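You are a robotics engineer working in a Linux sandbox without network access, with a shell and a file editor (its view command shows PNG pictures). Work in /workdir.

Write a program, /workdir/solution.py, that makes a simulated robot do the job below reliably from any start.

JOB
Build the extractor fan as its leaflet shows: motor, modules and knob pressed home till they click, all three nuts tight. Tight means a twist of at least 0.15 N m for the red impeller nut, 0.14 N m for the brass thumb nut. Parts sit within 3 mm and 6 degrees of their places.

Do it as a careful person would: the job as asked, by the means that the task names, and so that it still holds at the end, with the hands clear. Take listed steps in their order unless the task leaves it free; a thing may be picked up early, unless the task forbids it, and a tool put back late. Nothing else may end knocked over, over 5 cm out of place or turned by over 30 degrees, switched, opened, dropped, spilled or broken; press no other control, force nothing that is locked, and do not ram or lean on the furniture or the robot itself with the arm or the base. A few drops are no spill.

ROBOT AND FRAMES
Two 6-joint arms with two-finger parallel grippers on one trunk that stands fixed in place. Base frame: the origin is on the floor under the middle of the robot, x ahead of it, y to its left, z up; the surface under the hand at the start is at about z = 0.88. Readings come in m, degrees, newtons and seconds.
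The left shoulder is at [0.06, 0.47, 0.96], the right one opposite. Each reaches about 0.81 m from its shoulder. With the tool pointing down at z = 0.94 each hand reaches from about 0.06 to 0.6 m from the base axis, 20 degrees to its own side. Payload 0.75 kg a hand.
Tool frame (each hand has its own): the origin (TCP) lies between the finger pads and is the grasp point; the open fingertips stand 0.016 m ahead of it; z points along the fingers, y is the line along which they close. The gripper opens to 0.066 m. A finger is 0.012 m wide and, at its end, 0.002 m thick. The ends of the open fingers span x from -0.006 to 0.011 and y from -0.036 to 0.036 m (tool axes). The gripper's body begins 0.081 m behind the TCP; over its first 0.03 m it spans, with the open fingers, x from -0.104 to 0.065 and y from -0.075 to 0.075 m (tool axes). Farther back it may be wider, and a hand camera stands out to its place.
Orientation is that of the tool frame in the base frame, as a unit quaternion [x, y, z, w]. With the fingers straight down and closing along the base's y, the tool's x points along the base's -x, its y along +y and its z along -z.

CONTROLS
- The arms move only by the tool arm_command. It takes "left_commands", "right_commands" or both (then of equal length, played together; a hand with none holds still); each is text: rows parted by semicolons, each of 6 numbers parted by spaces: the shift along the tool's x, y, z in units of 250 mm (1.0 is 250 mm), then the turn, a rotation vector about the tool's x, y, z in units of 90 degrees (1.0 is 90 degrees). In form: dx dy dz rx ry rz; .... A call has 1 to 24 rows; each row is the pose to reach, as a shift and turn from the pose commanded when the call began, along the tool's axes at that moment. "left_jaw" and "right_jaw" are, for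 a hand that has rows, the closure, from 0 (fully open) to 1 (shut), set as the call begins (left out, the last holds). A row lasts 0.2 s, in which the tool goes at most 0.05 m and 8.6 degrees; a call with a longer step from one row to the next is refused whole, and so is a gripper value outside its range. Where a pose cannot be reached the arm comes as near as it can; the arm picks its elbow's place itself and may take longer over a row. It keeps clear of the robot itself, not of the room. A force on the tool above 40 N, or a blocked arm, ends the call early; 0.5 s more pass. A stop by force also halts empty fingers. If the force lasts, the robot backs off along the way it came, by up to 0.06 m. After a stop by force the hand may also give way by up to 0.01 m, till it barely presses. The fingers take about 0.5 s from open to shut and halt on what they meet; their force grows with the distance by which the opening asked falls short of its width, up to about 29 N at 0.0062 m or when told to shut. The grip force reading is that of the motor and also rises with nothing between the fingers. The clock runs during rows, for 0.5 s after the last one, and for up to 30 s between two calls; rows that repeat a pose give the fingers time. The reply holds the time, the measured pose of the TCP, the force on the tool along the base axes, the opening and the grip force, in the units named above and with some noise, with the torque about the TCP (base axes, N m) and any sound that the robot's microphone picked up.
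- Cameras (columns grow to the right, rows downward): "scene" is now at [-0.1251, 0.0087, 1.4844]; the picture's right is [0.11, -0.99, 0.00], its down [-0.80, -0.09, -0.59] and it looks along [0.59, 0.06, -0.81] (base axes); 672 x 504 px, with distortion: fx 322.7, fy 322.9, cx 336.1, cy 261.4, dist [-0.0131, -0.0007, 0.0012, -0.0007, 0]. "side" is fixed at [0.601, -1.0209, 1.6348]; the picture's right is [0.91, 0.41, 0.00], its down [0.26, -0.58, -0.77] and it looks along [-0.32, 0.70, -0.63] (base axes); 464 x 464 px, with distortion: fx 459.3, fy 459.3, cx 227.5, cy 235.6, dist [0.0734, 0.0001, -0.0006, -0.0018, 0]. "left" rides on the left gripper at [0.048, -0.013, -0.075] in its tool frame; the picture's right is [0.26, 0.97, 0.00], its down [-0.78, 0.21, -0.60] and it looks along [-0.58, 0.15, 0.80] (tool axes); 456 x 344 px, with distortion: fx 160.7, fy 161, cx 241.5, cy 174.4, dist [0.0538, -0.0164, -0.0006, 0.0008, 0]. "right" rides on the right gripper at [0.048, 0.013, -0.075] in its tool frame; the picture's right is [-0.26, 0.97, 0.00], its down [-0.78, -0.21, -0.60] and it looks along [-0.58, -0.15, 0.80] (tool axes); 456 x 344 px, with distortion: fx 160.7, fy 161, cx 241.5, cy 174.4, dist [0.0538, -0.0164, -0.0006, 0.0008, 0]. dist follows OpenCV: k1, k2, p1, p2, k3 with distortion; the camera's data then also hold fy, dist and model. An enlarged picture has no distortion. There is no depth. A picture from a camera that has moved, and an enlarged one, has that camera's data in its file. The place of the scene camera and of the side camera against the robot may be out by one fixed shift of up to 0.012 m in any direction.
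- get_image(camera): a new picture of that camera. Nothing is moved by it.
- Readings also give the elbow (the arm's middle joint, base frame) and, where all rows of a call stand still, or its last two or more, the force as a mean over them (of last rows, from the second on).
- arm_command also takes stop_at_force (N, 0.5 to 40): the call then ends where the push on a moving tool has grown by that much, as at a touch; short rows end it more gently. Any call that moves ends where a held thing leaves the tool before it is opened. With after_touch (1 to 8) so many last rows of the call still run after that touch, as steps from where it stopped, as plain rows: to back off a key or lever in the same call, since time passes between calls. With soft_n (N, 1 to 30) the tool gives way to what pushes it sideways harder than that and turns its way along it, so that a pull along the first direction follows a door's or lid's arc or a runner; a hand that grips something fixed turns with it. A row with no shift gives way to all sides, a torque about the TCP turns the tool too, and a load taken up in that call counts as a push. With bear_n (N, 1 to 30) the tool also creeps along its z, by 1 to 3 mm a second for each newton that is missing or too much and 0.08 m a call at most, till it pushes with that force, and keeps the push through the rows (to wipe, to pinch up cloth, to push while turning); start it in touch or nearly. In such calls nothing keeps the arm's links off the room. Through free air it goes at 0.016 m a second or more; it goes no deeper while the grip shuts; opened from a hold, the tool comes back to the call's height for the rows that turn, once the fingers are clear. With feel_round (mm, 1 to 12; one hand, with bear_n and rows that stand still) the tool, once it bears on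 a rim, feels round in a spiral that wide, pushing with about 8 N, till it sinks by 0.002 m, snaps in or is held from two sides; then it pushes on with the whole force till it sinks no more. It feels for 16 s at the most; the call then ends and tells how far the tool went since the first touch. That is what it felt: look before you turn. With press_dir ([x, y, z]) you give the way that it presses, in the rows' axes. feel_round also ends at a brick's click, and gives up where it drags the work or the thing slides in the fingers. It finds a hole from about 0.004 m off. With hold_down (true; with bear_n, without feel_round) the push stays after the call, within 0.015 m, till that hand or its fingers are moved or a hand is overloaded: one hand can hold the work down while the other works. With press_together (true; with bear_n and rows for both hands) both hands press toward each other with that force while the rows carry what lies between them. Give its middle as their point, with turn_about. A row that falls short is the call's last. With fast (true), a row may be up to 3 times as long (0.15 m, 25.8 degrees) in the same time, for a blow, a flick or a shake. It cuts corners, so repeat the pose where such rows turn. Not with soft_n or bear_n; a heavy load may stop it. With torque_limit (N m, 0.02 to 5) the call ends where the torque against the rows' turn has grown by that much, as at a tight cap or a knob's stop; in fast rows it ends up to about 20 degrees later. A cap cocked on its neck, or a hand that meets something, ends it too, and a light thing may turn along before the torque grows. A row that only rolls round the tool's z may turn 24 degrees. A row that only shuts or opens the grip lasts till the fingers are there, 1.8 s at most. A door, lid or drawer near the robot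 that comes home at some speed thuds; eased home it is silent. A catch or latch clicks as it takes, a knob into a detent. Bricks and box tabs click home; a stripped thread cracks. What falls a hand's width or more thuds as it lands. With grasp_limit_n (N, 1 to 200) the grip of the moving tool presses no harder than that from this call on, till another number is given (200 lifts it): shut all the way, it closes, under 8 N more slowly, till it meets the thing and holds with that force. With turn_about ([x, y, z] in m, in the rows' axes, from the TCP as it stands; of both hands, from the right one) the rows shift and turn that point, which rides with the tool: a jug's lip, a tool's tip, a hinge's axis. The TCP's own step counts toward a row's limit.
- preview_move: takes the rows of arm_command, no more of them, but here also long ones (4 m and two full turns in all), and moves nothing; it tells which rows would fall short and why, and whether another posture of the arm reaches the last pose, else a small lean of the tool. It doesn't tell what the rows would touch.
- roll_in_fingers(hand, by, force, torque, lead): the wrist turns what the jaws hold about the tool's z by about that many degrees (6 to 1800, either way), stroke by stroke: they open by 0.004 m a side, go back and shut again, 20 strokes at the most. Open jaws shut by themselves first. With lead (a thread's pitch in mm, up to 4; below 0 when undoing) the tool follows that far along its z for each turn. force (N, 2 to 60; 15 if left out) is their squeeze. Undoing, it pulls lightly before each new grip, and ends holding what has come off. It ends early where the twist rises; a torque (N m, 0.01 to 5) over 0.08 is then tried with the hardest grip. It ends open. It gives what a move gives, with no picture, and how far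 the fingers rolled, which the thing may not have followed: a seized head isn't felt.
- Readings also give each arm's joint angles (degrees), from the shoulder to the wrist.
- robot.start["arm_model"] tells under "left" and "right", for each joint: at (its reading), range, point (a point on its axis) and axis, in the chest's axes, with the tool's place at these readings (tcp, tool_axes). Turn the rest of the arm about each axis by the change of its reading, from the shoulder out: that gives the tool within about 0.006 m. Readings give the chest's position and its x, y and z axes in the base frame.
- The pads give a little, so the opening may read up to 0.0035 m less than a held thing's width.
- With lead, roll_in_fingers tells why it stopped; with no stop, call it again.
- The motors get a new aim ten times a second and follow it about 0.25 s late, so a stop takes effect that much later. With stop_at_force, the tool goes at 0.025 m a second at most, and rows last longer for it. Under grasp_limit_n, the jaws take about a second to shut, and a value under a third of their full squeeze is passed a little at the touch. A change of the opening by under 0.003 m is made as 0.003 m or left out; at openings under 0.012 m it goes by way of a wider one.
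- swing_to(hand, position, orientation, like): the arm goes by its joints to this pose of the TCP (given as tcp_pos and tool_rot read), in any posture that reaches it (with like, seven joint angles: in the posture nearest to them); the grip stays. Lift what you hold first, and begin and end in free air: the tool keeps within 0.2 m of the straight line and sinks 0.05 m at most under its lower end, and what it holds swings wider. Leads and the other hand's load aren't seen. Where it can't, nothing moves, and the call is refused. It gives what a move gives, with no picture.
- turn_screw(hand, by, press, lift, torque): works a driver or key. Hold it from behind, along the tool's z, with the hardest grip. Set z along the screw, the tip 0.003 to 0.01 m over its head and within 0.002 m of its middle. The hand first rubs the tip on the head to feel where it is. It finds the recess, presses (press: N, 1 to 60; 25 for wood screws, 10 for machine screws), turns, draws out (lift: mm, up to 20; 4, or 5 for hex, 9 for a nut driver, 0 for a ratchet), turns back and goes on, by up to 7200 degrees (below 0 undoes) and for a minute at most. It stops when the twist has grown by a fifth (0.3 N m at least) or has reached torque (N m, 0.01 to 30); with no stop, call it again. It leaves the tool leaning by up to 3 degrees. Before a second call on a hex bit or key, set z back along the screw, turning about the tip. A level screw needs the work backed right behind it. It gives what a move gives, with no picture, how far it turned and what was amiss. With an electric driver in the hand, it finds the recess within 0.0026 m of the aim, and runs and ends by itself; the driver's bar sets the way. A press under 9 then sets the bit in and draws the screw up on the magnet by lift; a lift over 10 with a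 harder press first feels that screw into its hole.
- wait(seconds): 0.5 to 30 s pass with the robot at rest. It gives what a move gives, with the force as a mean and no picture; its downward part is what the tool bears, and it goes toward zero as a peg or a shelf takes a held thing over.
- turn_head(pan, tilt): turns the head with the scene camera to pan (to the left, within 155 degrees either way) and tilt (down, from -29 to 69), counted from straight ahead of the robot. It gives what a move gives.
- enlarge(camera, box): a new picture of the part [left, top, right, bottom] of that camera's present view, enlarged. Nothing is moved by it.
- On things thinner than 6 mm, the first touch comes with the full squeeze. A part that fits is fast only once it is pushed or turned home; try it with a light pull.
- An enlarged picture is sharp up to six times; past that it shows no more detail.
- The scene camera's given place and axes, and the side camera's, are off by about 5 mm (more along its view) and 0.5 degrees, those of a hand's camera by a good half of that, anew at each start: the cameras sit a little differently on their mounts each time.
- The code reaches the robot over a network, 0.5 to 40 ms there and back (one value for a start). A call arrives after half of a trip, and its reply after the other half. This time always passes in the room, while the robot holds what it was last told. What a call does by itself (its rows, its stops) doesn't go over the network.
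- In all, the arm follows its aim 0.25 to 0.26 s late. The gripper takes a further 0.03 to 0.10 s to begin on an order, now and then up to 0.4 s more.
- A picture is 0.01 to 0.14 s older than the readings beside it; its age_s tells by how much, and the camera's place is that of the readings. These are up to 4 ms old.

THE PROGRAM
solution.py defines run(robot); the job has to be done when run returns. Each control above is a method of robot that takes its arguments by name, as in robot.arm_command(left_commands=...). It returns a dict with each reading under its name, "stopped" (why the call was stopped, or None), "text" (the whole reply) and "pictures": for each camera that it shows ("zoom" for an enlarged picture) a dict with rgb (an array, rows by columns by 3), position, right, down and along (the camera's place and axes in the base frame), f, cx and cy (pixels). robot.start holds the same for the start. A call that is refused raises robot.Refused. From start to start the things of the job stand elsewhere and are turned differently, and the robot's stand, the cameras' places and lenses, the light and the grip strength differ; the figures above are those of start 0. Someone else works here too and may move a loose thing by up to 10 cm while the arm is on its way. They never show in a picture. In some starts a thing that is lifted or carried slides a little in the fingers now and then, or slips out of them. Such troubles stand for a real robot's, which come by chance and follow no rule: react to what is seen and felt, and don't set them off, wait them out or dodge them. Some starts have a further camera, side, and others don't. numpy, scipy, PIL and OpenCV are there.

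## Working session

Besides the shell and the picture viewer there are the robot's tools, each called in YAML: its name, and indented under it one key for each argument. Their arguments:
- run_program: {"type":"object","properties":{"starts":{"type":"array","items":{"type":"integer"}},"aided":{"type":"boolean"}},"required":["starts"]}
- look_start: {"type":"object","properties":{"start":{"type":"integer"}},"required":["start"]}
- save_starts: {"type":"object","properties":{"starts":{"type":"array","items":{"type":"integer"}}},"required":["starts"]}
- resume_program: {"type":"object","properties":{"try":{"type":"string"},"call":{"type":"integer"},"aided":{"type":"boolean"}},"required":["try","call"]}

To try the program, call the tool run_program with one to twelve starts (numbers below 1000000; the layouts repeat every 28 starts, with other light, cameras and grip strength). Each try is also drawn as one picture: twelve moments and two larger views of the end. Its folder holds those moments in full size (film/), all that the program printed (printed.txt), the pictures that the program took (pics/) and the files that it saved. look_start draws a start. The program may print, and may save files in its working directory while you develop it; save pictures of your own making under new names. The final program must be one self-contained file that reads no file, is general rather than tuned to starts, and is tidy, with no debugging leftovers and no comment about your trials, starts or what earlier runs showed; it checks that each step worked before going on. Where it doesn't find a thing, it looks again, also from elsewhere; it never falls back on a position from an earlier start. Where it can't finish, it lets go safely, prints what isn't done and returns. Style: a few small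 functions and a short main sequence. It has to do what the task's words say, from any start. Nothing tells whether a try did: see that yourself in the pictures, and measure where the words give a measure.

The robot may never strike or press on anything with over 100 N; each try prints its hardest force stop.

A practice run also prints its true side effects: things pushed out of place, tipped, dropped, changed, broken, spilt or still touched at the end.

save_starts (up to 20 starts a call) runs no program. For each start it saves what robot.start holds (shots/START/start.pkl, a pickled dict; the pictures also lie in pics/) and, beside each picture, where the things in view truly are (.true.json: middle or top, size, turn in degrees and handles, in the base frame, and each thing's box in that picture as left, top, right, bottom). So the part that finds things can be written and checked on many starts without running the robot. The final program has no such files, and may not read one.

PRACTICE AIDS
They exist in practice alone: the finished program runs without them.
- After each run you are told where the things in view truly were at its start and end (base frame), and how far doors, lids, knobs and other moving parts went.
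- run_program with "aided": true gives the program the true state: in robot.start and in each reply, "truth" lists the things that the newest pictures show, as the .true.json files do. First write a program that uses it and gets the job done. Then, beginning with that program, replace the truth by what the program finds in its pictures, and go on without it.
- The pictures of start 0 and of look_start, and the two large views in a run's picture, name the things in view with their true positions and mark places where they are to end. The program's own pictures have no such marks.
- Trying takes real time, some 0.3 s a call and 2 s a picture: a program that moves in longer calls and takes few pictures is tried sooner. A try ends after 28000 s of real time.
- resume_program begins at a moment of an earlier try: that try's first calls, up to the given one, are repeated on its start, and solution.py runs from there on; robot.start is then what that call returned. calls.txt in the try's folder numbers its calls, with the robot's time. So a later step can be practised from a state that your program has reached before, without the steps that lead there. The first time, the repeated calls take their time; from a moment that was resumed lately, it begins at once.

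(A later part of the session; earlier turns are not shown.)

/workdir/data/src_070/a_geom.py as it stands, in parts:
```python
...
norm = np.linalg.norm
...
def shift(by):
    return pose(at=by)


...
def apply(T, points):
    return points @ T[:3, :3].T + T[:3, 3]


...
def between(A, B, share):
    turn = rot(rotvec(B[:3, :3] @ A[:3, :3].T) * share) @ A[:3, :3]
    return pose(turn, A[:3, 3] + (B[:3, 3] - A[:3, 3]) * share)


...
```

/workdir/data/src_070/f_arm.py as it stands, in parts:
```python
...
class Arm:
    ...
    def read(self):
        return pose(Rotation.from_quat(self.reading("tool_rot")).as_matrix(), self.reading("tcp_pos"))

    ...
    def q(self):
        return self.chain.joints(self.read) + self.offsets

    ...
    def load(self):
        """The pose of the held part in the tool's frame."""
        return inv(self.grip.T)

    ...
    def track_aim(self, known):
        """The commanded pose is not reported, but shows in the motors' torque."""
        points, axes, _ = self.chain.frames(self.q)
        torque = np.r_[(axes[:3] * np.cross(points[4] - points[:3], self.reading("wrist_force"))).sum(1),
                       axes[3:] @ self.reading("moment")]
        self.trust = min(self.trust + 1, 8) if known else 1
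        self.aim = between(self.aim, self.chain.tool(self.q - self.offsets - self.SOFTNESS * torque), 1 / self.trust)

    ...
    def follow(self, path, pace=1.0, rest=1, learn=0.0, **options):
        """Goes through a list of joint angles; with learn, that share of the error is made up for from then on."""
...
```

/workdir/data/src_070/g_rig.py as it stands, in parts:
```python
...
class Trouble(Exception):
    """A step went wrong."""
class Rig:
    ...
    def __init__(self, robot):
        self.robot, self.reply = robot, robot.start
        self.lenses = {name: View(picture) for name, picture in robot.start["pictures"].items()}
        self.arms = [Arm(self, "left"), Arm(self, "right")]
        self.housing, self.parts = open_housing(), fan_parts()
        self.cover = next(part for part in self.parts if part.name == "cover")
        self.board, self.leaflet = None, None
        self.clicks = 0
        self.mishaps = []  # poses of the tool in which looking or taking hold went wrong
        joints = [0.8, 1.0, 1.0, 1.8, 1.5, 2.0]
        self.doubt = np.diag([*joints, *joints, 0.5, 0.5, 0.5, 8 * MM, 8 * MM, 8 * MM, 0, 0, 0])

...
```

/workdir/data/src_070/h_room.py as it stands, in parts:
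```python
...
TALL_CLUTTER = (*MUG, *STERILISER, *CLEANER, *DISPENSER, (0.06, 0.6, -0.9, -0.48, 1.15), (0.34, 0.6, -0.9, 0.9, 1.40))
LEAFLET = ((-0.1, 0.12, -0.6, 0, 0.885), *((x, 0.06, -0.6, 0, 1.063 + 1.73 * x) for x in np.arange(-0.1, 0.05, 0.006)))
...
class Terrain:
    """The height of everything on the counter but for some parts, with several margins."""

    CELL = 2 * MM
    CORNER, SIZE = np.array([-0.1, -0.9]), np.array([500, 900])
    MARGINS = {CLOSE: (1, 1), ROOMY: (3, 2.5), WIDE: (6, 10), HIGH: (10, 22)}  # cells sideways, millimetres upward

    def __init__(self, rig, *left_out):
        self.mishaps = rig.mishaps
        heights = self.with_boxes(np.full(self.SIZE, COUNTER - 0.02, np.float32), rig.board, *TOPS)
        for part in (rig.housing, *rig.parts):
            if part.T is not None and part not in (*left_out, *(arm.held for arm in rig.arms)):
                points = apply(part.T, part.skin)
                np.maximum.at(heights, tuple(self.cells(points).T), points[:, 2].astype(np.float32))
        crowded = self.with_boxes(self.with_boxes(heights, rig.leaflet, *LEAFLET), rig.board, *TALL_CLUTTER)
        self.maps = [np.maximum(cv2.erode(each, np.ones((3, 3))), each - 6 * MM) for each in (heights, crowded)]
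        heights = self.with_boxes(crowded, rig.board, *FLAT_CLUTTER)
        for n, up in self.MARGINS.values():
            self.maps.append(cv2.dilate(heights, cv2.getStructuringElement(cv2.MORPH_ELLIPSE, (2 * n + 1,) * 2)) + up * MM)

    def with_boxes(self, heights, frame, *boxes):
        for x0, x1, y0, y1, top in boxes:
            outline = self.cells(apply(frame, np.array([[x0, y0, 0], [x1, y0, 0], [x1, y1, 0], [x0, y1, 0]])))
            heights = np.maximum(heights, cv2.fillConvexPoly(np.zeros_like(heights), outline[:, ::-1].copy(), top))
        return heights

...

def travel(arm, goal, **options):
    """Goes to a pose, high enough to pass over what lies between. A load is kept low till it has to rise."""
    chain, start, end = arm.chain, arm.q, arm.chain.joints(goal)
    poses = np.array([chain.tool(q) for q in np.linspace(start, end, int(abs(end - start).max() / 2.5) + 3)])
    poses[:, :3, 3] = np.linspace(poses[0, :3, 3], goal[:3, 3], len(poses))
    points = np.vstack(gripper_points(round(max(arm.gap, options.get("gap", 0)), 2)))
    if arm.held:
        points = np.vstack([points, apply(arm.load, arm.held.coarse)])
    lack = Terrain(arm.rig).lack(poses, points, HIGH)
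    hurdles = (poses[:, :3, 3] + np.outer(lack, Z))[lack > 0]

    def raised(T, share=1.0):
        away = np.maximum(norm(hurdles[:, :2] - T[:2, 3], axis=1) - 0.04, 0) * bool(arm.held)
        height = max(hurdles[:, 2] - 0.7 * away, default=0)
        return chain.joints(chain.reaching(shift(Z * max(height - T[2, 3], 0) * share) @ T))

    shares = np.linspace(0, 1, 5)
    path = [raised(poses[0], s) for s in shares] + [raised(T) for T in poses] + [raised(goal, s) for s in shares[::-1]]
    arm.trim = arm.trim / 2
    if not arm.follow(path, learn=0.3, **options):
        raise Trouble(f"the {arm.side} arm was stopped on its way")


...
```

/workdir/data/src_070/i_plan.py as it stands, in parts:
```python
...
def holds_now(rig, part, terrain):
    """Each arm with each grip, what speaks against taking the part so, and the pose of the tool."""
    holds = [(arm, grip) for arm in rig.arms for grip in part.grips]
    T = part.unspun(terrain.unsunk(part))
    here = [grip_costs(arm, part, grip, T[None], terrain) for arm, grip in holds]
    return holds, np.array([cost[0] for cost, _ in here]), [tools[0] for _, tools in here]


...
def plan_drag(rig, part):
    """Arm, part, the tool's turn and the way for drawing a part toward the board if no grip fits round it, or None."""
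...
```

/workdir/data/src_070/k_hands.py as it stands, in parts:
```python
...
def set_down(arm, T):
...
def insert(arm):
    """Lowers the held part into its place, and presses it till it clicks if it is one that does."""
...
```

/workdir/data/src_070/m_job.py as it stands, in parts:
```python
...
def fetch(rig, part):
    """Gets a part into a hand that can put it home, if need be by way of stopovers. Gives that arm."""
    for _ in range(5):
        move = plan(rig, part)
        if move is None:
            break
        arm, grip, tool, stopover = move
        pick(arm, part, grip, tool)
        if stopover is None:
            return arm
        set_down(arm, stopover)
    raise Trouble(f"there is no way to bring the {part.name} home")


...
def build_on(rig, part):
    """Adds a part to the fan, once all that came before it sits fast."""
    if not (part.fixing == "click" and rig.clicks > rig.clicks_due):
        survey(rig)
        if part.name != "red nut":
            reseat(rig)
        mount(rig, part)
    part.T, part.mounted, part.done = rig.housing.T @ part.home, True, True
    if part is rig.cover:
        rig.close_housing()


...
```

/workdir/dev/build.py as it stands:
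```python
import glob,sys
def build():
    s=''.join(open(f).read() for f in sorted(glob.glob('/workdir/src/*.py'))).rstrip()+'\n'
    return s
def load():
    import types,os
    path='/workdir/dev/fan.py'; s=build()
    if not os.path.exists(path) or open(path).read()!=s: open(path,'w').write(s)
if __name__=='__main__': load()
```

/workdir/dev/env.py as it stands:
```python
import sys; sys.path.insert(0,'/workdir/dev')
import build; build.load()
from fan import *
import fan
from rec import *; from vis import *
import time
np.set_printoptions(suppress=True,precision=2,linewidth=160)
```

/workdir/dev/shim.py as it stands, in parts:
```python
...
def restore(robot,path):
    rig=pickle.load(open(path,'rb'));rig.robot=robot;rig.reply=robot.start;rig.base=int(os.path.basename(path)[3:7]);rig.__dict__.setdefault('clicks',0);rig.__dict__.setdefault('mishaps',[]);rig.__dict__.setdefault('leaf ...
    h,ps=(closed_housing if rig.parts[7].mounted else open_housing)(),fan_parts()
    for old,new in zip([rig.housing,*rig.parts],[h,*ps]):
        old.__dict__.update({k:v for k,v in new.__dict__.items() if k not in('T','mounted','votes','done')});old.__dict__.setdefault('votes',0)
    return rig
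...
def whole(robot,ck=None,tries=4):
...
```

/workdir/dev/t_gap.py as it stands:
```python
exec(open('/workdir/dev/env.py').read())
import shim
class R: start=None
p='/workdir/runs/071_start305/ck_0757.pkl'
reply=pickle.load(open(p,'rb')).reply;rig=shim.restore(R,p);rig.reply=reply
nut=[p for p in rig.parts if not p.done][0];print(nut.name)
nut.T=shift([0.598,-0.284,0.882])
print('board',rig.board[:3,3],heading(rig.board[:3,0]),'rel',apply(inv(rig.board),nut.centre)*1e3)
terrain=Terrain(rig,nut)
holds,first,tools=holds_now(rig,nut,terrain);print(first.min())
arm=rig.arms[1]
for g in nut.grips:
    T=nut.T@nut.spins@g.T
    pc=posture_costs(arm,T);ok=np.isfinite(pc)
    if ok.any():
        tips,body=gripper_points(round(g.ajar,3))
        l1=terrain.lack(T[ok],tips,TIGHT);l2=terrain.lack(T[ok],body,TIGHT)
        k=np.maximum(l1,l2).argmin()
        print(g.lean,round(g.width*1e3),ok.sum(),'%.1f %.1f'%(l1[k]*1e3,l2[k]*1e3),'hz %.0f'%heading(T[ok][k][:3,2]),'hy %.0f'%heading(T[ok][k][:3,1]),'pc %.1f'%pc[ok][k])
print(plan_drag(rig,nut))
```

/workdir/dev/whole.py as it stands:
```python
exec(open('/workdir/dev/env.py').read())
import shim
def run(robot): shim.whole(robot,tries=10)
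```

```bash
cd /workdir; sed -i 's/nut.T=shift(\[0.596,-0.292,0.880\])/nut.T=shift([0.598,-0.284,0.882])/' dev/t_gap.py; python dev/t_gap.py; cat src/e_kin.py
```

```text
brass nut
board [ 0.33 -0.08  0.89] 0.11606163202794467 rel [ 264.72 -201.71   -0.25]
inf
-54 22 10 49.7 44.0 hz -60 hy 30 pc 3.7
-46 22 11 45.3 23.2 hz -15 hy 75 pc 2.1
-40 22 12 42.7 39.5 hz -15 hy 75 pc 1.9
-34 22 12 41.1 25.7 hz -60 hy 30 pc 2.9
-24 22 12 34.4 19.5 hz -60 hy 30 pc 3.1
-12 22 12 23.6 13.4 hz -60 hy 30 pc 4.3
12 22 11 30.2 16.2 hz -60 hy -150 pc 4.0
24 22 11 38.1 22.5 hz -60 hy -150 pc 3.0
34 22 11 42.6 42.7 hz -15 hy -105 pc 1.7
40 22 12 45.6 40.0 hz -15 hy -105 pc 1.9
46 22 11 48.6 23.1 hz -15 hy -105 pc 2.1
54 22 10 52.7 24.1 hz -15 hy -105 pc 2.4
None
# ---------------------------------------------------------------- arm kinematics

TOOL_AXES = np.array([[0.0, 0, 1], [0, 1, 0], [-1, 0, 0]])


class Chain:
    """The six joints of an arm: waist, shoulder, elbow, forearm roll, wrist pitch and wrist roll."""

    LOW = np.array([-170, -80, 32, -120, 14, -168])
    HIGH = np.array([170, 62, 160, 120, 122, 168])

    def __init__(self, model, chest):
        points = np.array(model["point"]) + chest
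        self.shoulder = points[1]
        self.upper = norm(points[3] - points[1])
        self.fore = norm(points[5] - points[3])
        self.hand = norm(np.array(model["tcp"]) + chest - points[5])
        self.crook = 90 - np.degrees(np.arcsin((points[3] - points[1])[2] / self.upper)) - model["at"][1]

    def frames(self, q):
        """A point on each joint's axis, the axes, and the pose of the tool."""
        links = (0 * X, self.upper * rot(self.crook * Y) @ Z, self.fore * X, 0 * X, self.hand * X, 0 * X)
        turn, at, points, axes = np.eye(3), self.shoulder, [], []
        for axis, value, link in zip((Z, Y, Y, X, Y, X), q - [0, 0, 90, 0, 0, 0], links):
            points.append(at)
            axes.append(turn @ axis)
            turn = turn @ rot(axis * value)
            at = at + turn @ link
        return np.array(points), np.array(axes), pose(turn @ TOOL_AXES, at)

    def tool(self, q):
        return self.frames(q)[2]

    def jacobian(self, q, point=None):
        """Degrees of turn and metres of travel at the point, for a degree of each joint."""
        points, axes, T = self.frames(q)
        point = T[:3, 3] if point is None else point
        return np.hstack([axes, np.radians(np.cross(axes, point - points))]).T

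    def joints(self, T):
        """The joint angles for one pose or a stack of poses; out of reach, the arm is stretched."""
        w = T[..., :3, 3] - self.hand * T[..., :3, 2] - self.shoulder
        waist, span = np.arctan2(w[..., 1], w[..., 0]), norm(w, axis=-1)
        rise = np.arcsin(w[..., 2] / span)
        a, b = self.upper, self.fore
        upper = rise + np.arccos(np.clip((a * a + span ** 2 - b * b) / (2 * a * span), -1, 1))
        fore = rise - np.arccos(np.clip((b * b + span ** 2 - a * a) / (2 * b * span), -1, 1))
        c, s, cf, sf = np.cos(waist), np.sin(waist), np.cos(fore), np.sin(fore)
        back = np.stack([c * cf, s * cf, sf, -s, c, 0 * c, -c * sf, -s * sf, cf], -1).reshape(*c.shape, 3, 3)
        m = back @ T[..., :3, :3] @ TOOL_AXES.T
        q = np.degrees(np.stack([
            waist, np.pi / 2 - upper, upper - fore, np.arctan2(m[..., 1, 0], -m[..., 2, 0]),
            np.arccos(m[..., 0, 0].clip(-1, 1)), np.arctan2(m[..., 0, 1], m[..., 0, 2])], -1))
        return q + np.array([0, -1, 1, 0, 0, 0]) * self.crook

    def margin(self, T):
        """Degrees by which the joints stay inside their useful range."""
        q = self.joints(T)
        return np.minimum(q - self.LOW, self.HIGH - q).min(-1)

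    def reaching(self, T):
        """The pose, leaned towards the shoulder as far as it takes to get there."""
        axis = toward(heading(T[:3, 3] - self.shoulder) - 90)
        poses = np.array([turn_about(T[:3, 3], axis * lean) @ T for lean in range(0, 50, 2)])
        q = self.joints(poses)
        return poses[np.argmax((q[:, 2] > self.LOW[2] - 4) & (q[:, 4] < self.HIGH[4]))]
```

```bash
cd /workdir; python dev/calls.py 071_start306 672 680 | cut -c1-260; python dev/calls.py 071_start306 735 743 | cut -c1-260; sed -n 385,398p runs/071_start306/log.txt | cut -c1-200; cat dev/calls.py | cut -c1-250
```

```text
672 903.8 arm_ l 5 {'grasp_limit_n': 200, 'left_jaw': 1.0} [ 353.2 -139.2  907.9] [  70.4   54.8   38.   -24.7   59.6 -137. ] F [-10.  28.  -0.] M [-0.2  -0.16 -0.04] g20.8 
673 905.4 arm_ l 5  [ 353.5 -138.8  921.5] [  70.4   54.7   35.6  -24.    62.  -138.3] F [-3.  5. -9.] M [-0.3  -0.15 -0.13] g20.8 
674 906.5 arm_ l 3  [ 352.9 -139.3  941.6] [  70.3   55.3   30.5  -22.8   66.2 -140.2] F [-12.  33.  -5.] M [-0.32 -0.2  -0.09] g20.8 
676 907.9 arm_ l 17  [ 353.3 -138.8  952.9] [  70.3   54.    31.1  -23.    65.9 -140. ] F [-10.  29.  -4.] M [-0.29 -0.14 -0.12] g20.8 ['stopped in row 3 (left hand): the force on the tool passed its limit at 40 N (the readings are from after the stop); the co
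677 909.1 arm_ l 3  [ 354.5 -139.4  922.1] [  70.3   54.5   35.9  -24.    61.4 -138.4] F [ 12. -36.   0.] M [0.29 0.24 0.13] g20.8 
679 910.9 arm_ l 5  [ 353.7 -139.2  910.7] [  70.4   54.7   37.9  -24.9   59.7 -136.8] F [ 2. -6.  6.] M [0.36 0.23 0.16] g20.8 
680 912.0 arm_ l 3  [ 353.7 -139.8  908. ] [  70.4   54.8   38.2  -24.9   59.2 -136.7] F [-1. -0.  5.] M [0.3  0.2  0.17] g20.8 
735 994.1 arm_ l 3  [ 354.1 -140.7  916.5] [  70.4   56.1   33.7  -24.    62.8 -138.5] F [-8. 24. -6.] M [-0.33 -0.24 -0.12] g20.8 
736 995.1 arm_ l 2  [ 354.6 -139.8  936.1] [  70.4   56.3   29.7  -23.5   66.4 -140.2] F [-12.  34.  -4.] M [-0.29 -0.21 -0.1 ] g20.8 
738 996.5 arm_ l 17  [ 354.6 -140.8  951.7] [  70.4   54.4   30.9  -23.7   65.4 -139.9] F [ 2. -8.  6.] M [0.29 0.23 0.12] g20.8 ['stopped in row 3 (left hand): the force on the tool passed its limit at 40 N (the readings are from after the stop); the commande
739 997.9 arm_ l 17  [ 354.3 -138.1  982.7] [  70.5   51.6   31.   -23.9   66.1 -138.7] F [-8. 22. -4.] M [0.26 0.25 0.15] g20.8 ['stopped in row 4 (left hand): the force on the tool passed its limit at 40 N (the readings are from after the stop); the commande
740 999.2 arm_ l 24  [ 354.5 -138.7  990.5] [  70.4   50.6   32.   -23.9   65.  -138.1] F [  4. -10.   7.] M [0.28 0.25 0.15] g20.8 ['stopped in row 3 (left hand): the force on the tool passed its limit at 40 N (the readings are from after the stop); the comma
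741 1004.6 arm_ l 23  [ 378.4   25.6 1019.2] [ 51.3  26.2  62.9   8.7  73.4 -10.9] F [ 16. -21.   5.] M [ 0.13 -0.05 -0.04] g20.8 
742 1009.7 arm_ l 23  [393.1 161.9 917.2] [ 29.2  17.8 100.9  39.   58.   79.2] F [ 4. -0.  6.] M [ 0.14  0.3  -0.21] g20.8 
   housing right 0.74 n=712 [-1.1  0.2 -0.1] mm [-0.1 -0.  -0. ] deg
   settle [-1.6  3.4 -2.1] in 1
   housing right 0.71 n=640 [-0.6  0.1 -0.3] mm [-0.1  0.  -0.1] deg
   settle [-0.5  1.3  0.3] in 1
#658 874 take_hold gap 36.9
   housing right 0.74 n=749 [ 0.6  0.1 -0.5] mm [-0.1 -0.  -1.9] deg
#664 886 slide [-3.2 -6.1  0. ] mm [ 0.   0.  -2.8] deg
#664 886 plan brass nut: left lean 34 h 8 q [-69.  54.  40.  25.  61. 134.] stop [409.9 181.6 888.5]
#664 886 plan brass nut: left lean 34 h 8 q [-69.  54.  40.  25.  61. 134.] stop [409.9 181.6 888.5]
#668 899 look_at l brass nut 0.64 c0.63 n=145 at [ 372.3 -130.   896.9] up [0.   0.01 1.  ]
   settle [-0.7  0.3 -6.6] in 1
#670 901 look_at l brass nut 0.67 c0.64 n=141 at [ 372.4 -130.3  896.8] up [-0.    0.01  1.  ]
   settle [-0.3 -0.2 -0.6] in 1
#672 904 take_hold gap 20.8
import sys;exec(open('/workdir/dev/env.py').read())
run=sys.argv[1];d,log=load(glob.glob(f'/workdir/runs/{run}*')[0]);a,b=int(sys.argv[2]),int(sys.argv[3])
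for n,name,kw,r,t in log:
    if a<=n<=b and 'clock' in r:
        side=kw.get('hand') or ('left' if 'left_commands' in kw else 'right')
        rows=kw.get(side+'_commands','').split(';')
        q=np.array(r[side+'_joint angles'])[[0,1,3,4,5,6]]
        extra=[l for l in r['text'].splitlines() if not l.startswith(('left_','right_','chest','head','clock','left joints','right joints','stops so far'))]
        print(n,'%.1f'%r['clock'],name[:4],side[0],len(rows),{k:v for k,v in kw.items() if 'commands' not in k and k not in('press_dir','hand')} or '',np.round(np.array(r[side+'_tcp_pos'])*1e3,1),q.round(1),'F',np.round(r[side+'_wrist_force']),'M',np
```

```bash
cd /workdir; cat runs/070_start309/printed.txt | cut -c1-150; grep -n "jaw" runs/070_start309/calls.txt | sed -E 's/(left|right)_commands[^,]*,//' | cut -c1-170 | awk -F: '$1>520 && $1<900' | head -70; sed -n 600,602p runs/070_start309/calls.txt | cut -c1-400
```

```text
the cover does not go home; trying again
the cover does not go home; trying again
the cover does not go home; trying again
the cover does not go home; trying again
the cover does not go home; trying again
the cover does not go home; trying again
The fan is built.
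600 776.1 s arm_command
601 777.7 s arm_command
602 778.6 s arm_command
```

```bash
cd /workdir; cat runs/*/printed.txt | sed 's/; trying again//' | grep -v "^Not done\|fan is built" | cut -c1-70 | sort | uniq -c | sort -rn | head -30; grep -h "PRINT" runs/0[56]*/log.txt runs/07*/log.txt | sed 's/; trying again//' | cut -c1-70| sort | uniq -c | sort -rn | head -30
```

```text
     21     try: r=f(*a,**k)
     21            ~^^^^^^^^
     20   File "/workdir/dev/shim.py", line 68, in g
     16 Traceback (most recent call last):
     16   File "<frozen runpy>", line 88, in _run_code
     16   File "<frozen runpy>", line 203, in _run_module_as_main
     10 the duct ring is not to be seen
      9 the hand can't get to the duct ring that way
      7 there is no way to bring the brass nut home
      6 the cover does not go home
      6 right_finger_gap: 0.066
      6 left_finger_gap: 0.066
      6 chest position: [0.0001, 0.0003, 0.96]
      6 IndexError: list index out of range
      5 the housing is not where it was
      5 left_gripper_force: 0.0
      5 fan.Trouble: the housing is not where it was
      5 chest axes: [[1.0, 0.0, 0.0], [0.0, 1.0, 0.0], [0.0, 0.0, 1.0]]
      5     raise Trouble("the housing is not where it was")
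      4 there is no way to bring the knob home
      4   File "solution.py", line 3, in run
      4   File "/workdir/dev/shim.py", line 167, in whole
      4   File "/workdir/dev/fan.py", line 2097, in run
      4   File "/workdir/dev/fan.py", line 2080, in persist
      4   File "/workdir/dev/fan.py", line 2052, in build_on
      4   File "/workdir/dev/fan.py", line 2031, in mount
      4   File "/workdir/dev/fan.py", line 1625, in inspect
      4   File "/workdir/dev/fan.py", line 1585, in look_from_above
     49 PRINT The fan is built.
     36 PRINT the hand can't get to the duct ring that way
     12 PRINT the housing is not where it was
     10 PRINT Not done: duct ring, motor, impeller, red nut, humidity module, 
      8 PRINT there is no way to bring the brass nut home
      8 PRINT the right arm was stopped on its way
      6 PRINT the cover is not to be seen
      6 PRINT the brass nut is not to be seen
      5 PRINT the impeller is not where it was
      5 PRINT the brass nut has slipped out of the fingers
      4 PRINT there is no way to bring the humidity module home
      4 PRINT the red nut is not where it was
      4 PRINT the red nut is not to be seen
      4 PRINT the humidity module lies the other way round
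      4 PRINT the hand can't get to the housing that way
      3 PRINT the left arm was stopped on its way
      3 PRINT the capacitor lies the other way round
      3 PRINT the brass nut is not where it was
      2 PRINT there is no way to bring the red nut home
      2 PRINT the duct ring is not where it was
      2 PRINT the cover is not where it was
      2 PRINT the brass nut is not on its thread
      2 PRINT Not done: red nut, humidity module, capacitor, timer module, cov
      2 PRINT Not done: cover, brass nut, brass nut, knob
      2 PRINT Not done: brass nut, knob
      1 PRINT there is no way to bring the knob home
      1 PRINT the motor is not where it was
      1 PRINT the motor is not in the fingers as it was
      1 PRINT the knob is not where it was
      1 PRINT the knob is not to be seen
```

```bash
cd /workdir; python - <<'E'
import re
def sub(f,a,b):
    s=open('src/'+f).read();assert s.count(a)==1,(f,a);open('src/'+f,'w').write(s.replace(a,b))
sub('h_room.py','''        crowded = self.with_boxes(self.with_boxes(heights, rig.leaflet, *LEAFLET), rig.board, *TALL_CLUTTER)
''','''        clutter = self.with_boxes(self.with_boxes(0 * heights, rig.leaflet, *LEAFLET), rig.board, *TALL_CLUTTER)
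        crowded = np.maximum(heights, cv2.erode(clutter, np.ones((2 * min(rig.dead_ends, 5) + 1,) * 2)))
''')
sub('h_room.py','''    """The height of everything on the counter but for some parts, with several margins."""
''','''    """The height of everything on the counter but for some parts, with several margins.

    The clutter's outline is generous, so it is drawn a little tighter each time that no way was found past it."""
''')
sub('h_room.py','''def travel(arm, goal, **options):
    """Goes to a pose, high enough to pass over what lies between. A load is kept low till it has to rise."""
''','''def route(arm, goal, gap):
    """Joint angles on a way to a pose that passes over what lies between. A load is kept low till it has to rise."""
''')
sub('h_room.py','''round(max(arm.gap, options.get("gap", 0)), 2)''','''round(gap, 2)''')
sub('h_room.py','''    path = [raised(poses[0], s) for s in shares] + [raised(T) for T in poses] + [raised(goal, s) for s in shares[::-1]]
    arm.trim = arm.trim / 2
    if not arm.follow(path, learn=0.3, **options):
        raise Trouble(f"the {arm.side} arm was stopped on its way")
''','''    return [raised(poses[0], s) for s in shares] + [raised(T) for T in poses] + [raised(goal, s) for s in shares[::-1]]


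def travel(arm, goal, gap=None):
    """Goes to a pose through free air. A stretched arm reads its own friction as a great force, so it goes on after a stop."""
    arm.trim = arm.trim / 2
    for _ in range(5):
        if arm.follow(route(arm, goal, max(arm.gap, gap or 0)), learn=0.3, gap=gap):
            return
        if arm.q[2] > 42:
            break
    raise Trouble(f"the {arm.side} arm was stopped on its way")
''')
sub('g_rig.py','''        self.mishaps = []  # poses of the tool in which looking or taking hold went wrong
''','''        self.mishaps = []  # poses of the tool in which looking or taking hold went wrong
        self.dead_ends = 0  # how often no way was found for the present part
''')
sub('m_job.py','''        set_down(arm, stopover)
    raise Trouble''','''        set_down(arm, stopover)
    rig.dead_ends += 1
    raise Trouble''')
sub('m_job.py','''    part.T, part.mounted, part.done = rig.housing.T @ part.home, True, True
''','''    part.T, part.mounted, part.done = rig.housing.T @ part.home, True, True
    rig.dead_ends = 0
''')
sub('m_job.py','tries=10','tries=15')
E
grep -n "travel(" src/*.py | cut -c1-150; sed -i "s/rig.__dict__.setdefault('clicks',0);/rig.__dict__.setdefault('clicks',0);rig.__dict__.setdefault('dead_ends',0);/" dev/shim.py; sed -i 's/tries=10/tries=15/' dev/whole.py
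cat > dev/t_gap.py <<'E'
exec(open('/workdir/dev/env.py').read())
import shim
class R: start=None
p='/workdir/runs/071_start305/ck_0757.pkl'
reply=pickle.load(open(p,'rb')).reply;rig=shim.restore(R,p);rig.reply=reply
nut=[p for p in rig.parts if not p.done][0];print(nut.name)
nut.T=shift([0.598,-0.284,0.882])
for d in range(6):
    rig.dead_ends=d;m=plan_drag(rig,nut);print(d,m and (m[2][:,2],m[3]),holds_now(rig,nut,Terrain(rig,nut))[1].min())
rig.dead_ends=0
for x in np.arange(0.265,0.12,-0.012):
    row=''
    for y in (-0.225,-0.215,-0.205,-0.195,-0.185):
        nut.T=shift(apply(rig.board,[x,y,-0.009]));r='--'
        for d in range(6):
            rig.dead_ends=d;m=plan_drag(rig,nut)
            if m: r='d%d:%2.0f'%(d,norm(m[3])*1e3);break
            if np.isfinite(holds_now(rig,nut,Terrain(rig,nut))[1].min()): r='g%d'%d;break
        row+='%7s'%r
    print('%.3f'%x,row)
E
python dev/t_gap.py
```

```text
src/h_room.py:103:def travel(arm, goal, gap=None):
src/h_room.py:122:            travel(arm, arm.chain.tool(folded(arm)))
src/h_room.py:150:        travel(arm, poses[np.argmax(worth)], gap=WIDEST)
src/j_find.py:268:    travel(*best[1:], gap=WIDEST)
src/k_hands.py:46:    travel(arm, tool @ BACK, gap=grip.opening if roomy else grip.ajar)
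src/k_hands.py:94:    travel(arm, shift(15 * MM * Z) @ tool)
src/k_hands.py:107:    travel(arm, tip_on(part.behind(way), turn) @ BACK, gap=0)
src/k_hands.py:158:        travel(arm, arm.chain.reaching(shift((part.depth + 22 * MM) * Z) @ tool))
src/k_hands.py:228:    travel(arm, tools[0] @ BACK, gap=grip.ajar)
brass nut
0 None inf
1 None inf
2 (array([ 0.8 , -0.08, -0.59]), array([-0.05, -0.  , -0.  ])) inf
3 (array([ 0.69, -0.2 , -0.69]), array([-0.05, -0.  , -0.  ])) inf
4 (array([ 0.6 , -0.22, -0.77]), array([-0.05, -0.  , -0.  ])) inf
5 None 7.619888792278351
0.265   d1:51  d0:51  d1:51  d4:51     --
0.253   d0:48  d0:48  d0:48  d0:48  d3:48
0.241   d0:36  d0:36  d0:36  d0:36  d1:36
0.229   d0:24  d0:24  d0:24  d0:24  d0:24
0.217   d0:15     g0  d0:15  d0:15  d0:15
0.205      g0     g0     g0     g0     g0
0.193      g0     g0     g0     g0     g0
0.181      g0     g0     g0     g0     g0
0.169      g0     g0     g0     g0     g0
0.157      g0     g0     g0     g0     g0
0.145      g0     g0     g0     g0     g0
0.133      g0     g0     g0     g0     g0
0.121      g0     g0     g0     g0     g0
```

```bash
cd /workdir; grep -n "def restore" -A2 dev/shim.py | cut -c1-700; grep -n "^#8[0-3]" runs/071_start305/log.txt | cut -c1-160 | head -30
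cat > solution.py <<'E'
exec(open('/workdir/dev/env.py').read())
import shim
_r=shim.restore
def restore(robot,p):
    rig=_r(robot,p)
    for a in rig.arms: a.aim=a.read;a.track_aim(False)
    return rig
shim.restore=restore
def run(robot): shim.whole(robot,'071_start305/ck_0757.pkl',tries=15)
E
```

```text
23:def restore(robot,path):
24-    rig=pickle.load(open(path,'rb'));rig.robot=robot;rig.reply=robot.start;rig.base=int(os.path.basename(path)[3:7]);rig.__dict__.setdefault('clicks',0);rig.__dict__.setdefault('dead_ends',0);rig.__dict__.setdefault('mishaps',[]);rig.__dict__.setdefault('leaflet',rig.board@shift(-0.405*Y))
25-    h,ps=(closed_housing if rig.parts[7].mounted else open_housing)(),fan_parts()
47:#80 71 inspect duct ring [ 380 -248  913] up [-0.01  0.    1.  ] v0.0 err [3 7 0] t0 m0 [0.5 0.5]
48:#80 71 plan duct ring: right lean 0 h 37 q [ 42.   9. 102.  -1.  68.  -2.] stop False
49:#80 71 plan duct ring: right lean 0 h 37 q [ 42.   9. 102.  -1.  68.  -2.] stop False
50:#82 74 look_at r duct ring 0.70 c0.28 n=261 at [ 379.4 -249.   913.4] up [-0.01  0.    1.  ]
470:#800 1051 look_at r brass nut 0.51 c0.76 n=115 at [ 557.6 -286.8  890. ] up [-0.04 -0.02  1.  ]
472:#802 1053 TROUBLE look_at the brass nut is not where it was 0.16
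475:#807 1059 has_moved brass nut
477:#812 1059 locate True brass nut [ 597 -285  886] up [0.01 0.02 1.  ] v0.0 err [1 6 0] t0
478:#813 1064 look_from_above right at [ 596 -285  886] q [ 31.  16.  92. -31.  49. -32.]
480:#814 1064 inspect brass nut [ 599 -284  888] up [-0.02 -0.    1.  ] v0.0 err [3 8 2] t0 m0 [0.64 0.52]
481:#814 1064 TROUBLE mount there is no way to bring the brass nut home 0.29
484:#821 1075 look_from_above right at [ 598 -284  888] q [ 31.  16.  92. -31.  50. -32.]
486:#822 1075 inspect brass nut [ 598 -284  888] up [-0.02 -0.    1.  ] v0.0 err [3 8 2] t0 m0 [0.64 0.57]
487:#822 1075 TROUBLE mount there is no way to bring the brass nut home 0.30
490:#829 1087 look_from_above right at [ 598 -284  888] q [ 31.  16.  92. -30.  50. -33.]
492:#830 1087 inspect brass nut [ 599 -284  889] up [-0.02  0.    1.  ] v0.0 err [4 8 3] t0 m0 [0.67 0.49]
493:#830 1087 TROUBLE mount there is no way to bring the brass nut home 0.37
496:#837 1098 look_from_above right at [ 599 -284  889] q [ 31.  16.  91. -30.  50.  57.]
498:#838 1098 inspect brass nut [ 597 -285  888] up [-0.01  0.    1.  ] v0.0 err [2 7 2] t0 m0 [0.68 0.57]
499:#838 1098 TROUBLE mount there is no way to bring the brass nut home 0.26
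```

resume_program:
  try: "071_start305"
  call: 838
  aided: true

```text
start 305: the program ran to its end; ended at 1551 s after 330 calls; force stops 2, the hardest at 41 N; side effects: none; picture: runs/072_start305/film.png
truly, at the start (base frame, m): fan housing middle [0.332, -0.08, 0.934], turned -90.0 degrees; grey duct ring middle [0.377, -0.255, 0.913], turned -90.0 degrees; black impeller middle [0.374, -0.386, 0.903], turned -11.0 degrees; fan cover middle [0.372, 0.28, 0.922], turned -104.0 degrees; fan motor middle [0.281, -0.241, 0.911], turned -10.0 degrees; red impeller nut middle [0.295, -0.399, 0.897], turned 138.0 degrees; blue timer module middle [0.387, 0.055, 0.931], turned -90.0 degrees; green humidity module middle [0.217, -0.201, 0.897], turned 92.0 degrees; yellow capacitor middle [0.425, -0.15, 0.899], turned -66.0 degrees; brass thumb nut middle [0.543, -0.291, 0.886], turned -154.0 degrees; brass thumb nut middle [0.307, -0.464, 0.895], turned 149.0 degrees; blue timer knob middle [0.228, -0.497, 0.89], turned -162.0 degrees; fan parts board middle [0.332, -0.09, 0.884], turned -90.0 degrees; tooth mug middle [0.494, 0.065, 0.928], turned 0.0 degrees; toothbrush middle [0.471, -0.135, 0.888], turned -92.0 degrees; toothbrush middle [0.504, -0.125, 0.888], turned -88.0 degrees
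truly, at the end (base frame, m): fan housing middle [0.318, -0.113, 0.934], turned -91.0 degrees; grey duct ring middle [0.32, -0.086, 0.917], turned -31.0 degrees; black impeller middle [0.318, -0.085, 0.931], turned -5.0 degrees; fan cover middle [0.319, -0.113, 0.948], turned -91.0 degrees; fan motor middle [0.319, -0.085, 0.924], turned -56.0 degrees; red impeller nut middle [0.319, -0.085, 0.953], turned 159.0 degrees; blue timer module middle [0.315, -0.173, 0.936], turned 88.0 degrees; green humidity module middle [0.358, -0.16, 0.915], turned -91.0 degrees; yellow capacitor middle [0.274, -0.17, 0.914], turned 179.0 degrees; brass thumb nut middle [0.27, -0.037, 0.974], turned -31.0 degrees; brass thumb nut middle [0.367, -0.189, 0.974], turned 163.0 degrees; blue timer knob middle [0.315, -0.172, 0.977], turned 160.0 degrees; fan leaflet middle [0.335, -0.705, 1.013], turned -90.0 degrees; spectacles middle [0.479, -0.445, 0.901], turned -90.0 degrees; face cloth middle [0.454, 0.468, 0.853], its own corners [[0.365, 0.355, 0.853], [0.561, 0.377, 0.854], [0.54, 0.574, 0.853], [0.344, 0.552, 0.853]], 100% lying open
truly, parts that move: ultraviolet steriliser start button slides from 0 (shut) to 3 (open) mm: -0 at the start, -0 to -0 on the way, -0 at the end; ultrasonic cleaner start button slides from 0 (shut) to 3 (open) mm: -0 at the start, -0 to -0 on the way, -0 at the end; sensor soap dispenser power button slides from 0 (shut) to 3 (open) mm: -0 at the start, -0 to -0 on the way, -0 at the end; ultrasonic cleaner lid turns from 0 (shut) to 98 (open) degrees: -0 at the start, -0 to -0 on the way, -0 at the end; steriliser lid turns from 0 (shut) to 100 (open) degrees: -0 at the start, -0 to -0 on the way, -0 at the end; washing machine start button slides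 from 0 (shut) to 3 (open) mm: -0 at the start, -0 to -0 on the way, -0 at the end; counter top left drawer slides from 0 (shut) to 391 (open) mm: 0 at the start, 0 to 0 on the way, 0 at the end
The fan is built.
```

```bash
cd /workdir; cp data/solution_070.py solution.py; diff -r src data/src_070 | head -70; grep -v "^   " runs/072_start305/log.txt | grep -v "look_at_nut\|regrip" | cut -c1-190 | head -120
```

```text
diff -r src/g_rig.py data/src_070/g_rig.py
19d18
<         self.dead_ends = 0  # how often no way was found for the present part
diff -r src/h_room.py data/src_070/h_room.py
19,21c19
<     """The height of everything on the counter but for some parts, with several margins.
< 
<     The clutter's outline is generous, so it is drawn a little tighter each time that no way was found past it."""
---
>     """The height of everything on the counter but for some parts, with several margins."""
34,35c32
<         clutter = self.with_boxes(self.with_boxes(0 * heights, rig.leaflet, *LEAFLET), rig.board, *TALL_CLUTTER)
<         crowded = np.maximum(heights, cv2.erode(clutter, np.ones((2 * min(rig.dead_ends, 5) + 1,) * 2)))
---
>         crowded = self.with_boxes(self.with_boxes(heights, rig.leaflet, *LEAFLET), rig.board, *TALL_CLUTTER)
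83,84c80,81
< def route(arm, goal, gap):
<     """Joint angles on a way to a pose that passes over what lies between. A load is kept low till it has to rise."""
---
> def travel(arm, goal, **options):
>     """Goes to a pose, high enough to pass over what lies between. A load is kept low till it has to rise."""
88c85
<     points = np.vstack(gripper_points(round(gap, 2)))
---
>     points = np.vstack(gripper_points(round(max(arm.gap, options.get("gap", 0)), 2)))
100,104c97
<     return [raised(poses[0], s) for s in shares] + [raised(T) for T in poses] + [raised(goal, s) for s in shares[::-1]]
< 
< 
< def travel(arm, goal, gap=None):
<     """Goes to a pose through free air. A stretched arm reads its own friction as a great force, so it goes on after a stop."""
---
>     path = [raised(poses[0], s) for s in shares] + [raised(T) for T in poses] + [raised(goal, s) for s in shares[::-1]]
106,111c99,100
<     for _ in range(5):
<         if arm.follow(route(arm, goal, max(arm.gap, gap or 0)), learn=0.3, gap=gap):
<             return
<         if arm.q[2] > 42:
<             break
<     raise Trouble(f"the {arm.side} arm was stopped on its way")
---
>     if not arm.follow(path, learn=0.3, **options):
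>         raise Trouble(f"the {arm.side} arm was stopped on its way")
diff -r src/m_job.py data/src_070/m_job.py
74d73
<     rig.dead_ends += 1
104d102
<     rig.dead_ends = 0
126c124
< def persist(rig, step, *arguments, tries=15):
---
> def persist(rig, step, *arguments, tries=10):
#763 1102 locate True housing [ 320 -108  935] up [0. 0. 1.] v0.0 err [1 6 2] t0
#765 1102 has_moved brass nut
#770 1102 locate True brass nut [ 597 -285  886] up [0.01 0.02 1.  ] v0.0 err [1 6 0] t0
#774 1111 look_from_above right at [ 596 -285  886] q [ 31.  16.  92. -30.  50. -32.]
#775 1111 inspect brass nut [ 599 -284  888] up [-0.02  0.    1.  ] v0.0 err [3 8 2] t0 m0 [0.64 0.52]
#775 1111 TROUBLE mount there is no way to bring the brass nut home 0.26
PRINT there is no way to bring the brass nut home; trying again
#782 1122 look_from_above right at [ 598 -284  888] q [ 31.  16.  92. -30.  50.  57.]
#783 1122 inspect brass nut [ 598 -285  888] up [-0.01  0.    1.  ] v0.0 err [2 7 2] t0 m0 [0.67 0.55]
#785 1126 look_at r brass nut 0.68 c0.66 n=142 at [ 597.9 -285.4  888.6] up [-0. -0.  1.]
#794 1144 look_from_above right at [ 546 -285  888] q [ 33.  11. 104. -34.  43. -27.]
#795 1144 inspect brass nut [ 554 -282  889] up [-0.02 -0.01  1.  ] v0.0 err [4 8 3] t0 m0 [0.64 0.48]
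#795 1144 plan brass nut: right lean -24 h 8 q [ 24.  24.  91. -14.  43.  33.] stop [ 417.3 -292.7  888.5]
#795 1144 plan brass nut: right lean -24 h 8 q [ 24.  24.  91. -14.  43.  33.] stop [ 417.3 -292.7  888.5]
#797 1150 look_at r brass nut 0.73 c0.76 n=142 at [ 552.5 -283.6  888.6] up [-0.01  0.    1.  ]
#799 1152 look_at r brass nut 0.73 c0.69 n=142 at [ 552.8 -283.6  888.8] up [-0.01  0.    1.  ]
#801 1155 take_hold gap 20.5
#804 1158 look_in_hand 0.83 n=93 gap 20.5 [ 0.7 -0.1  1.1] mm [-0.  -0.3 -0. ] deg
#806 1162 look_in_hand 0.83 n=92 gap 20.5 [ 0.7 -0.   1. ] mm [ 0.1 -0.4  0. ] deg
#812 1168 look_at r brass nut 0.69 c0.46 n=142 at [ 419.7 -293.7  899. ] up [0.   0.01 1.  ]
#812 1168 plan brass nut: right lean 0 h 8 q [ 26.  14. 101.  -0.  66.  -3.] stop False
#814 1171 look_at r brass nut 0.72 c0.76 n=145 at [ 419.6 -292.5  897.5] up [-0.01  0.    1.  ]
#816 1173 look_at r brass nut 0.71 c0.78 n=143 at [ 419.8 -292.6  897.5] up [-0.01  0.    1.  ]
#818 1176 take_hold gap 20.5
#819   > ['stopped in row 4 (right hand): the held thing left the tool; the commanded pose is now the measured one']
#821 1179 TROUBLE look_in_hand the brass nut is not in the fingers as it was 0.14
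PRINT the brass nut is not in the fingers as it was; trying again
#829 1183 locate True brass nut [ 415 -293  896] up [0. 0. 1.] v0.0 err [0 6 1] t0
#830 1188 look_from_above right at [ 415 -292  896] q [ 13.   3. 106.  21.  67.   9.]
#831 1188 inspect brass nut [ 417 -292  897] up [-0.01 -0.    1.  ] v0.0 err [3 6 2] t0 m0 [0.53 0.48]
#831 1188 plan brass nut: right lean 0 h 8 q [ 26.  13. 102.  -0.  64.   5.] stop False
#831 1188 plan brass nut: right lean 0 h 8 q [ 26.  13. 102.  -0.  64.   5.] stop False
#833 1190 look_at r brass nut 0.70 c0.74 n=144 at [ 417.  -293.1  897.6] up [-0.01  0.    1.  ]
#835 1192 look_at r brass nut 0.67 c0.76 n=142 at [ 416.7 -292.9  897.2] up [-0.01  0.    1.  ]
#837 1196 take_hold gap 20.8
#840 1198 look_in_hand 0.84 n=90 gap 20.8 [-0.6  0.1  0. ] mm [ 0.2 -0.   0. ] deg
#842 1201 look_in_hand 0.75 n=91 gap 20.8 [-0.7  0.1  0.3] mm [ 0.2 -0.2  0. ] deg
#843 1201 place_seen 0.63 [ 1.8  0.8 26.6] mm [ 0.  -0.7  0. ] deg
#845 1203 look_in_hand 0.75 n=91 gap 20.8 [-0.7  0.1  0.3] mm [ 0.3 -0.2  0. ] deg
#846 1203 place_seen 0.63 [-1.2  1.2 23.5] mm [ 0.3 -0.1  0. ] deg
#854 1217 height_above [-0.2  0.2  6.4]
#855 1217 look_in_hand 0.81 n=97 gap 21.1 [-0.7  0.   0.3] mm [ 0.2 -0.4  0. ] deg
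#856 1217 place_seen 0.57 [-0.3 -0.2  6.4] mm [ 0.4 -0.3 -0. ] deg
#856 1217 height_above [-0.1  0.3  6.4]
#956   > ['stopped in row 11 (right hand): the torque grew by the amount asked; the commanded pose is now the measured on']
#972 1384 tighten True [0.23 0.06 0.28 0.37]
#978 1390 build_on DONE brass nut real 583 cpu 27
#982 1398 look_from_above right at [ 231 -492  888] q [-21. -76. 153.   8.  73. -13.]
#983 1398 inspect knob [ 227 -496  889] up [ 0.37 -0.06 -0.93] v1.8 err [-1  0  0] t151 m0 [0.46 0.43]
#983 1398 TROUBLE mount there is no way to bring the knob home 0.33
PRINT there is no way to bring the knob home; trying again
#989 1407 look_from_above right at [ 227 -496  888] q [-10. -53. 148.   1.  69.  -1.]
#990 1407 inspect knob [ 231 -493  890] up [ 0.5  -0.15 -0.85] v0.6 err [4 4 1] t151 m0 [0.41 0.55]
#990 1407 plan knob: right lean -146 h 6 q [ 11. -23. 146. -17.  64.  11.] stop [290.3 183.1 898. ]
#990 1407 plan knob: right lean -146 h 6 q [ 11. -23. 146. -17.  64.  11.] stop [290.3 183.1 898. ]
#992 1416 look_at r knob 0.55 c0.36 n=81 at [ 233.4 -494.7  885.7] up [ 0.54 -0.14 -0.83]
#994 1417 look_at r knob 0.54 c0.22 n=57 at [ 234.1 -495.1  886. ] up [ 0.54 -0.17 -0.83]
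#1002 1427 take_hold gap 17.0
#1005 1429 look_in_hand 0.77 n=66 gap 17.0 [-1.1 -1.7  0.6] mm [1.8 7.5 0. ] deg
#1005 1429 TROUBLE set_down there is no room to put the knob down 0.77
PRINT there is no room to put the knob down; trying again
#1008 1434 look_in_hand 0.78 n=66 gap 17.0 [-1.1 -1.6  0.6] mm [ 1.7  9.  -0. ] deg
#1014 1440 look_at r knob 0.59 c0.55 n=81 at [ 270.6 -395.7  894. ] up [ 0.01  0.01 -1.  ]
#1018 1446 look_from_above right at [ 270 -395  892] q [ 19.  -9. 118.  -0.  85.  30.]
#1019 1446 inspect knob [ 271 -397  893] up [ 0.05 -0.08 -1.  ] v4.5 err [ 3  4 -2] t180 m0 [0.53 0.53]
#1019 1446 plan knob: right lean -146 h 6 q [ 42.   3. 127. -24.  81. -25.] stop [290.3 183.1 898. ]
#1019 1446 plan knob: right lean -146 h 6 q [ 42.   3. 127. -24.  81. -25.] stop [290.3 183.1 898. ]
#1021 1455 look_at r knob 0.61 c0.40 n=81 at [ 270.5 -397.9  893.2] up [ 0.01 -0.07 -1.  ]
#1023 1457 look_at r knob 0.72 c0.55 n=79 at [ 271.1 -399.1  890.9] up [ 0.02 -0.13 -0.99]
#1028   > ['stopped in row 3 (right hand): the force on the tool passed its limit at 41 N (the readings are from after the']
#1030   > ['stopped in row 3 (right hand): the force on the tool passed its limit at 40 N (the readings are from after the']
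#1031 1466 take_hold gap 16.6
#1034 1468 look_in_hand 0.71 n=48 gap 16.6 [ 2.4 -1.2  5.3] mm [-0.7 -2.4  0. ] deg
#1036 1473 look_in_hand 0.72 n=50 gap 16.6 [ 1.6 -0.3  0.7] mm [-1.2 -6.1 -0. ] deg
#1042 1480 look_at r knob 0.60 c0.29 n=78 at [304.6 187.4 898.3] up [0.04 1.   0.02]
#1042 1480 plan knob: left lean -40 h 9 q [-26.   3. 134. -72.  46. -59.] stop [248.6  43.  889. ]
#1045 1491 look_at l knob 0.68 c0.38 n=108 at [304.8 187.4 899.4] up [ 0.01  1.   -0.  ]
#1047 1493 look_at l knob 0.65 c0.34 n=107 at [305.3 187.3 899.3] up [ 0.01  1.   -0.  ]
#1049 1496 take_hold gap 16.6
#1052 1498 look_in_hand 0.70 n=66 gap 16.6 [-0.3  0.1 -0.1] mm [ 0.4 -0.  -0. ] deg
#1055 1506 look_in_hand 0.72 n=67 gap 16.6 [-0.6  0.1 -0.3] mm [ 0.3 -0.1  0. ] deg
#1061 1512 look_at l knob 0.61 c0.26 n=107 at [249.4  40.6 898.5] up [-0.01  0.01  1.  ]
#1061 1512 plan knob: right lean 0 h 9 q [ 70.  42.  54.  -0.  84. 145.] stop False
#1064 1521 look_at r knob 0.64 c0.31 n=106 at [247.7  40.7 895.8] up [ 0.   -0.01  1.  ]
#1066 1523 look_at r knob 0.70 c0.34 n=106 at [248.1  40.5 895.4] up [0. 0. 1.]
#1070 1529 take_hold gap 17.0
#1073 1531 look_in_hand 0.79 n=62 gap 17.0 [-0.4 -0.1  3.2] mm [0.  0.2 0. ] deg
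#1075 1536 look_in_hand 0.78 n=60 gap 17.0 [-0.5 -0.1  3.2] mm [0.  0.3 0. ] deg
#1076 1536 place_seen 0.78 [-0.4  0.5 35.7] mm [0.1 0.7 0. ] deg
#1078 1539 look_in_hand 0.74 n=60 gap 17.0 [-0.5 -0.1  3.2] mm [0.1 0.3 0. ] deg
#1079 1539 place_seen 0.80 [-0.  -0.3 21.4] mm [-0.2  0.6  0. ] deg
#1083   > ['heard: snap']
#1083 1544 press 5 ((11, 16, 20),) at [ 319.4 -164.   986.5] F [ 3.  6. 30.] clicks 5
#1083 1544 enter 
#1083 1544 press 5 () at [ 319.4 -164.   986.5] F [ 3.  6. 30.] clicks 5
#1086 1548 insert clicks 5
#1086 1548 build_on DONE knob real 826 cpu 49
PRINT The fan is built.
```

```bash
cd /workdir; python -c "import sys;sys.path.insert(0,'dev');import build;open('solution.py','w').write(build.build())"; python -m pyflakes solution.py 2>&1 | head; python -c "import runpy;print(runpy.run_path('solution.py')['run'])"; cp solution.py data/solution_073.py; rm -rf data/src_073; cp -r src data/src_073; head -30 solution.py; awk 'length>132' solution.py | wc -l; df -h /workdir | tail -1
```

```text
python3.13: No module named pyflakes
<function run at 0x7f323b419ee0>
"""Builds the extractor fan.

Models of the housing and the parts are fitted to the cameras' pictures, which also calibrate the arms. The parts are
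then fetched and put home in the leaflet's order. Each step is checked by sight, by its click or by the twist on the
wrist, and begun anew after a mishap. The main sequence, run(), stands at the end.
"""
from contextlib import suppress
from copy import copy
from functools import cache
from itertools import compress

import cv2
import numpy as np
from scipy import ndimage
from scipy.spatial.transform import Rotation

MM = 0.001
X, Y, Z = np.eye(3)
inv = np.linalg.inv
norm = np.linalg.norm


# ---------------------------------------------------------------- poses

def pose(turn=None, at=(0, 0, 0)):
    T = np.eye(4)
    T[:3, :3] = np.eye(3) if turn is None else turn
    T[:3, 3] = at
    return T

0
/dev/vda        252G   19G   63G  23% /
```

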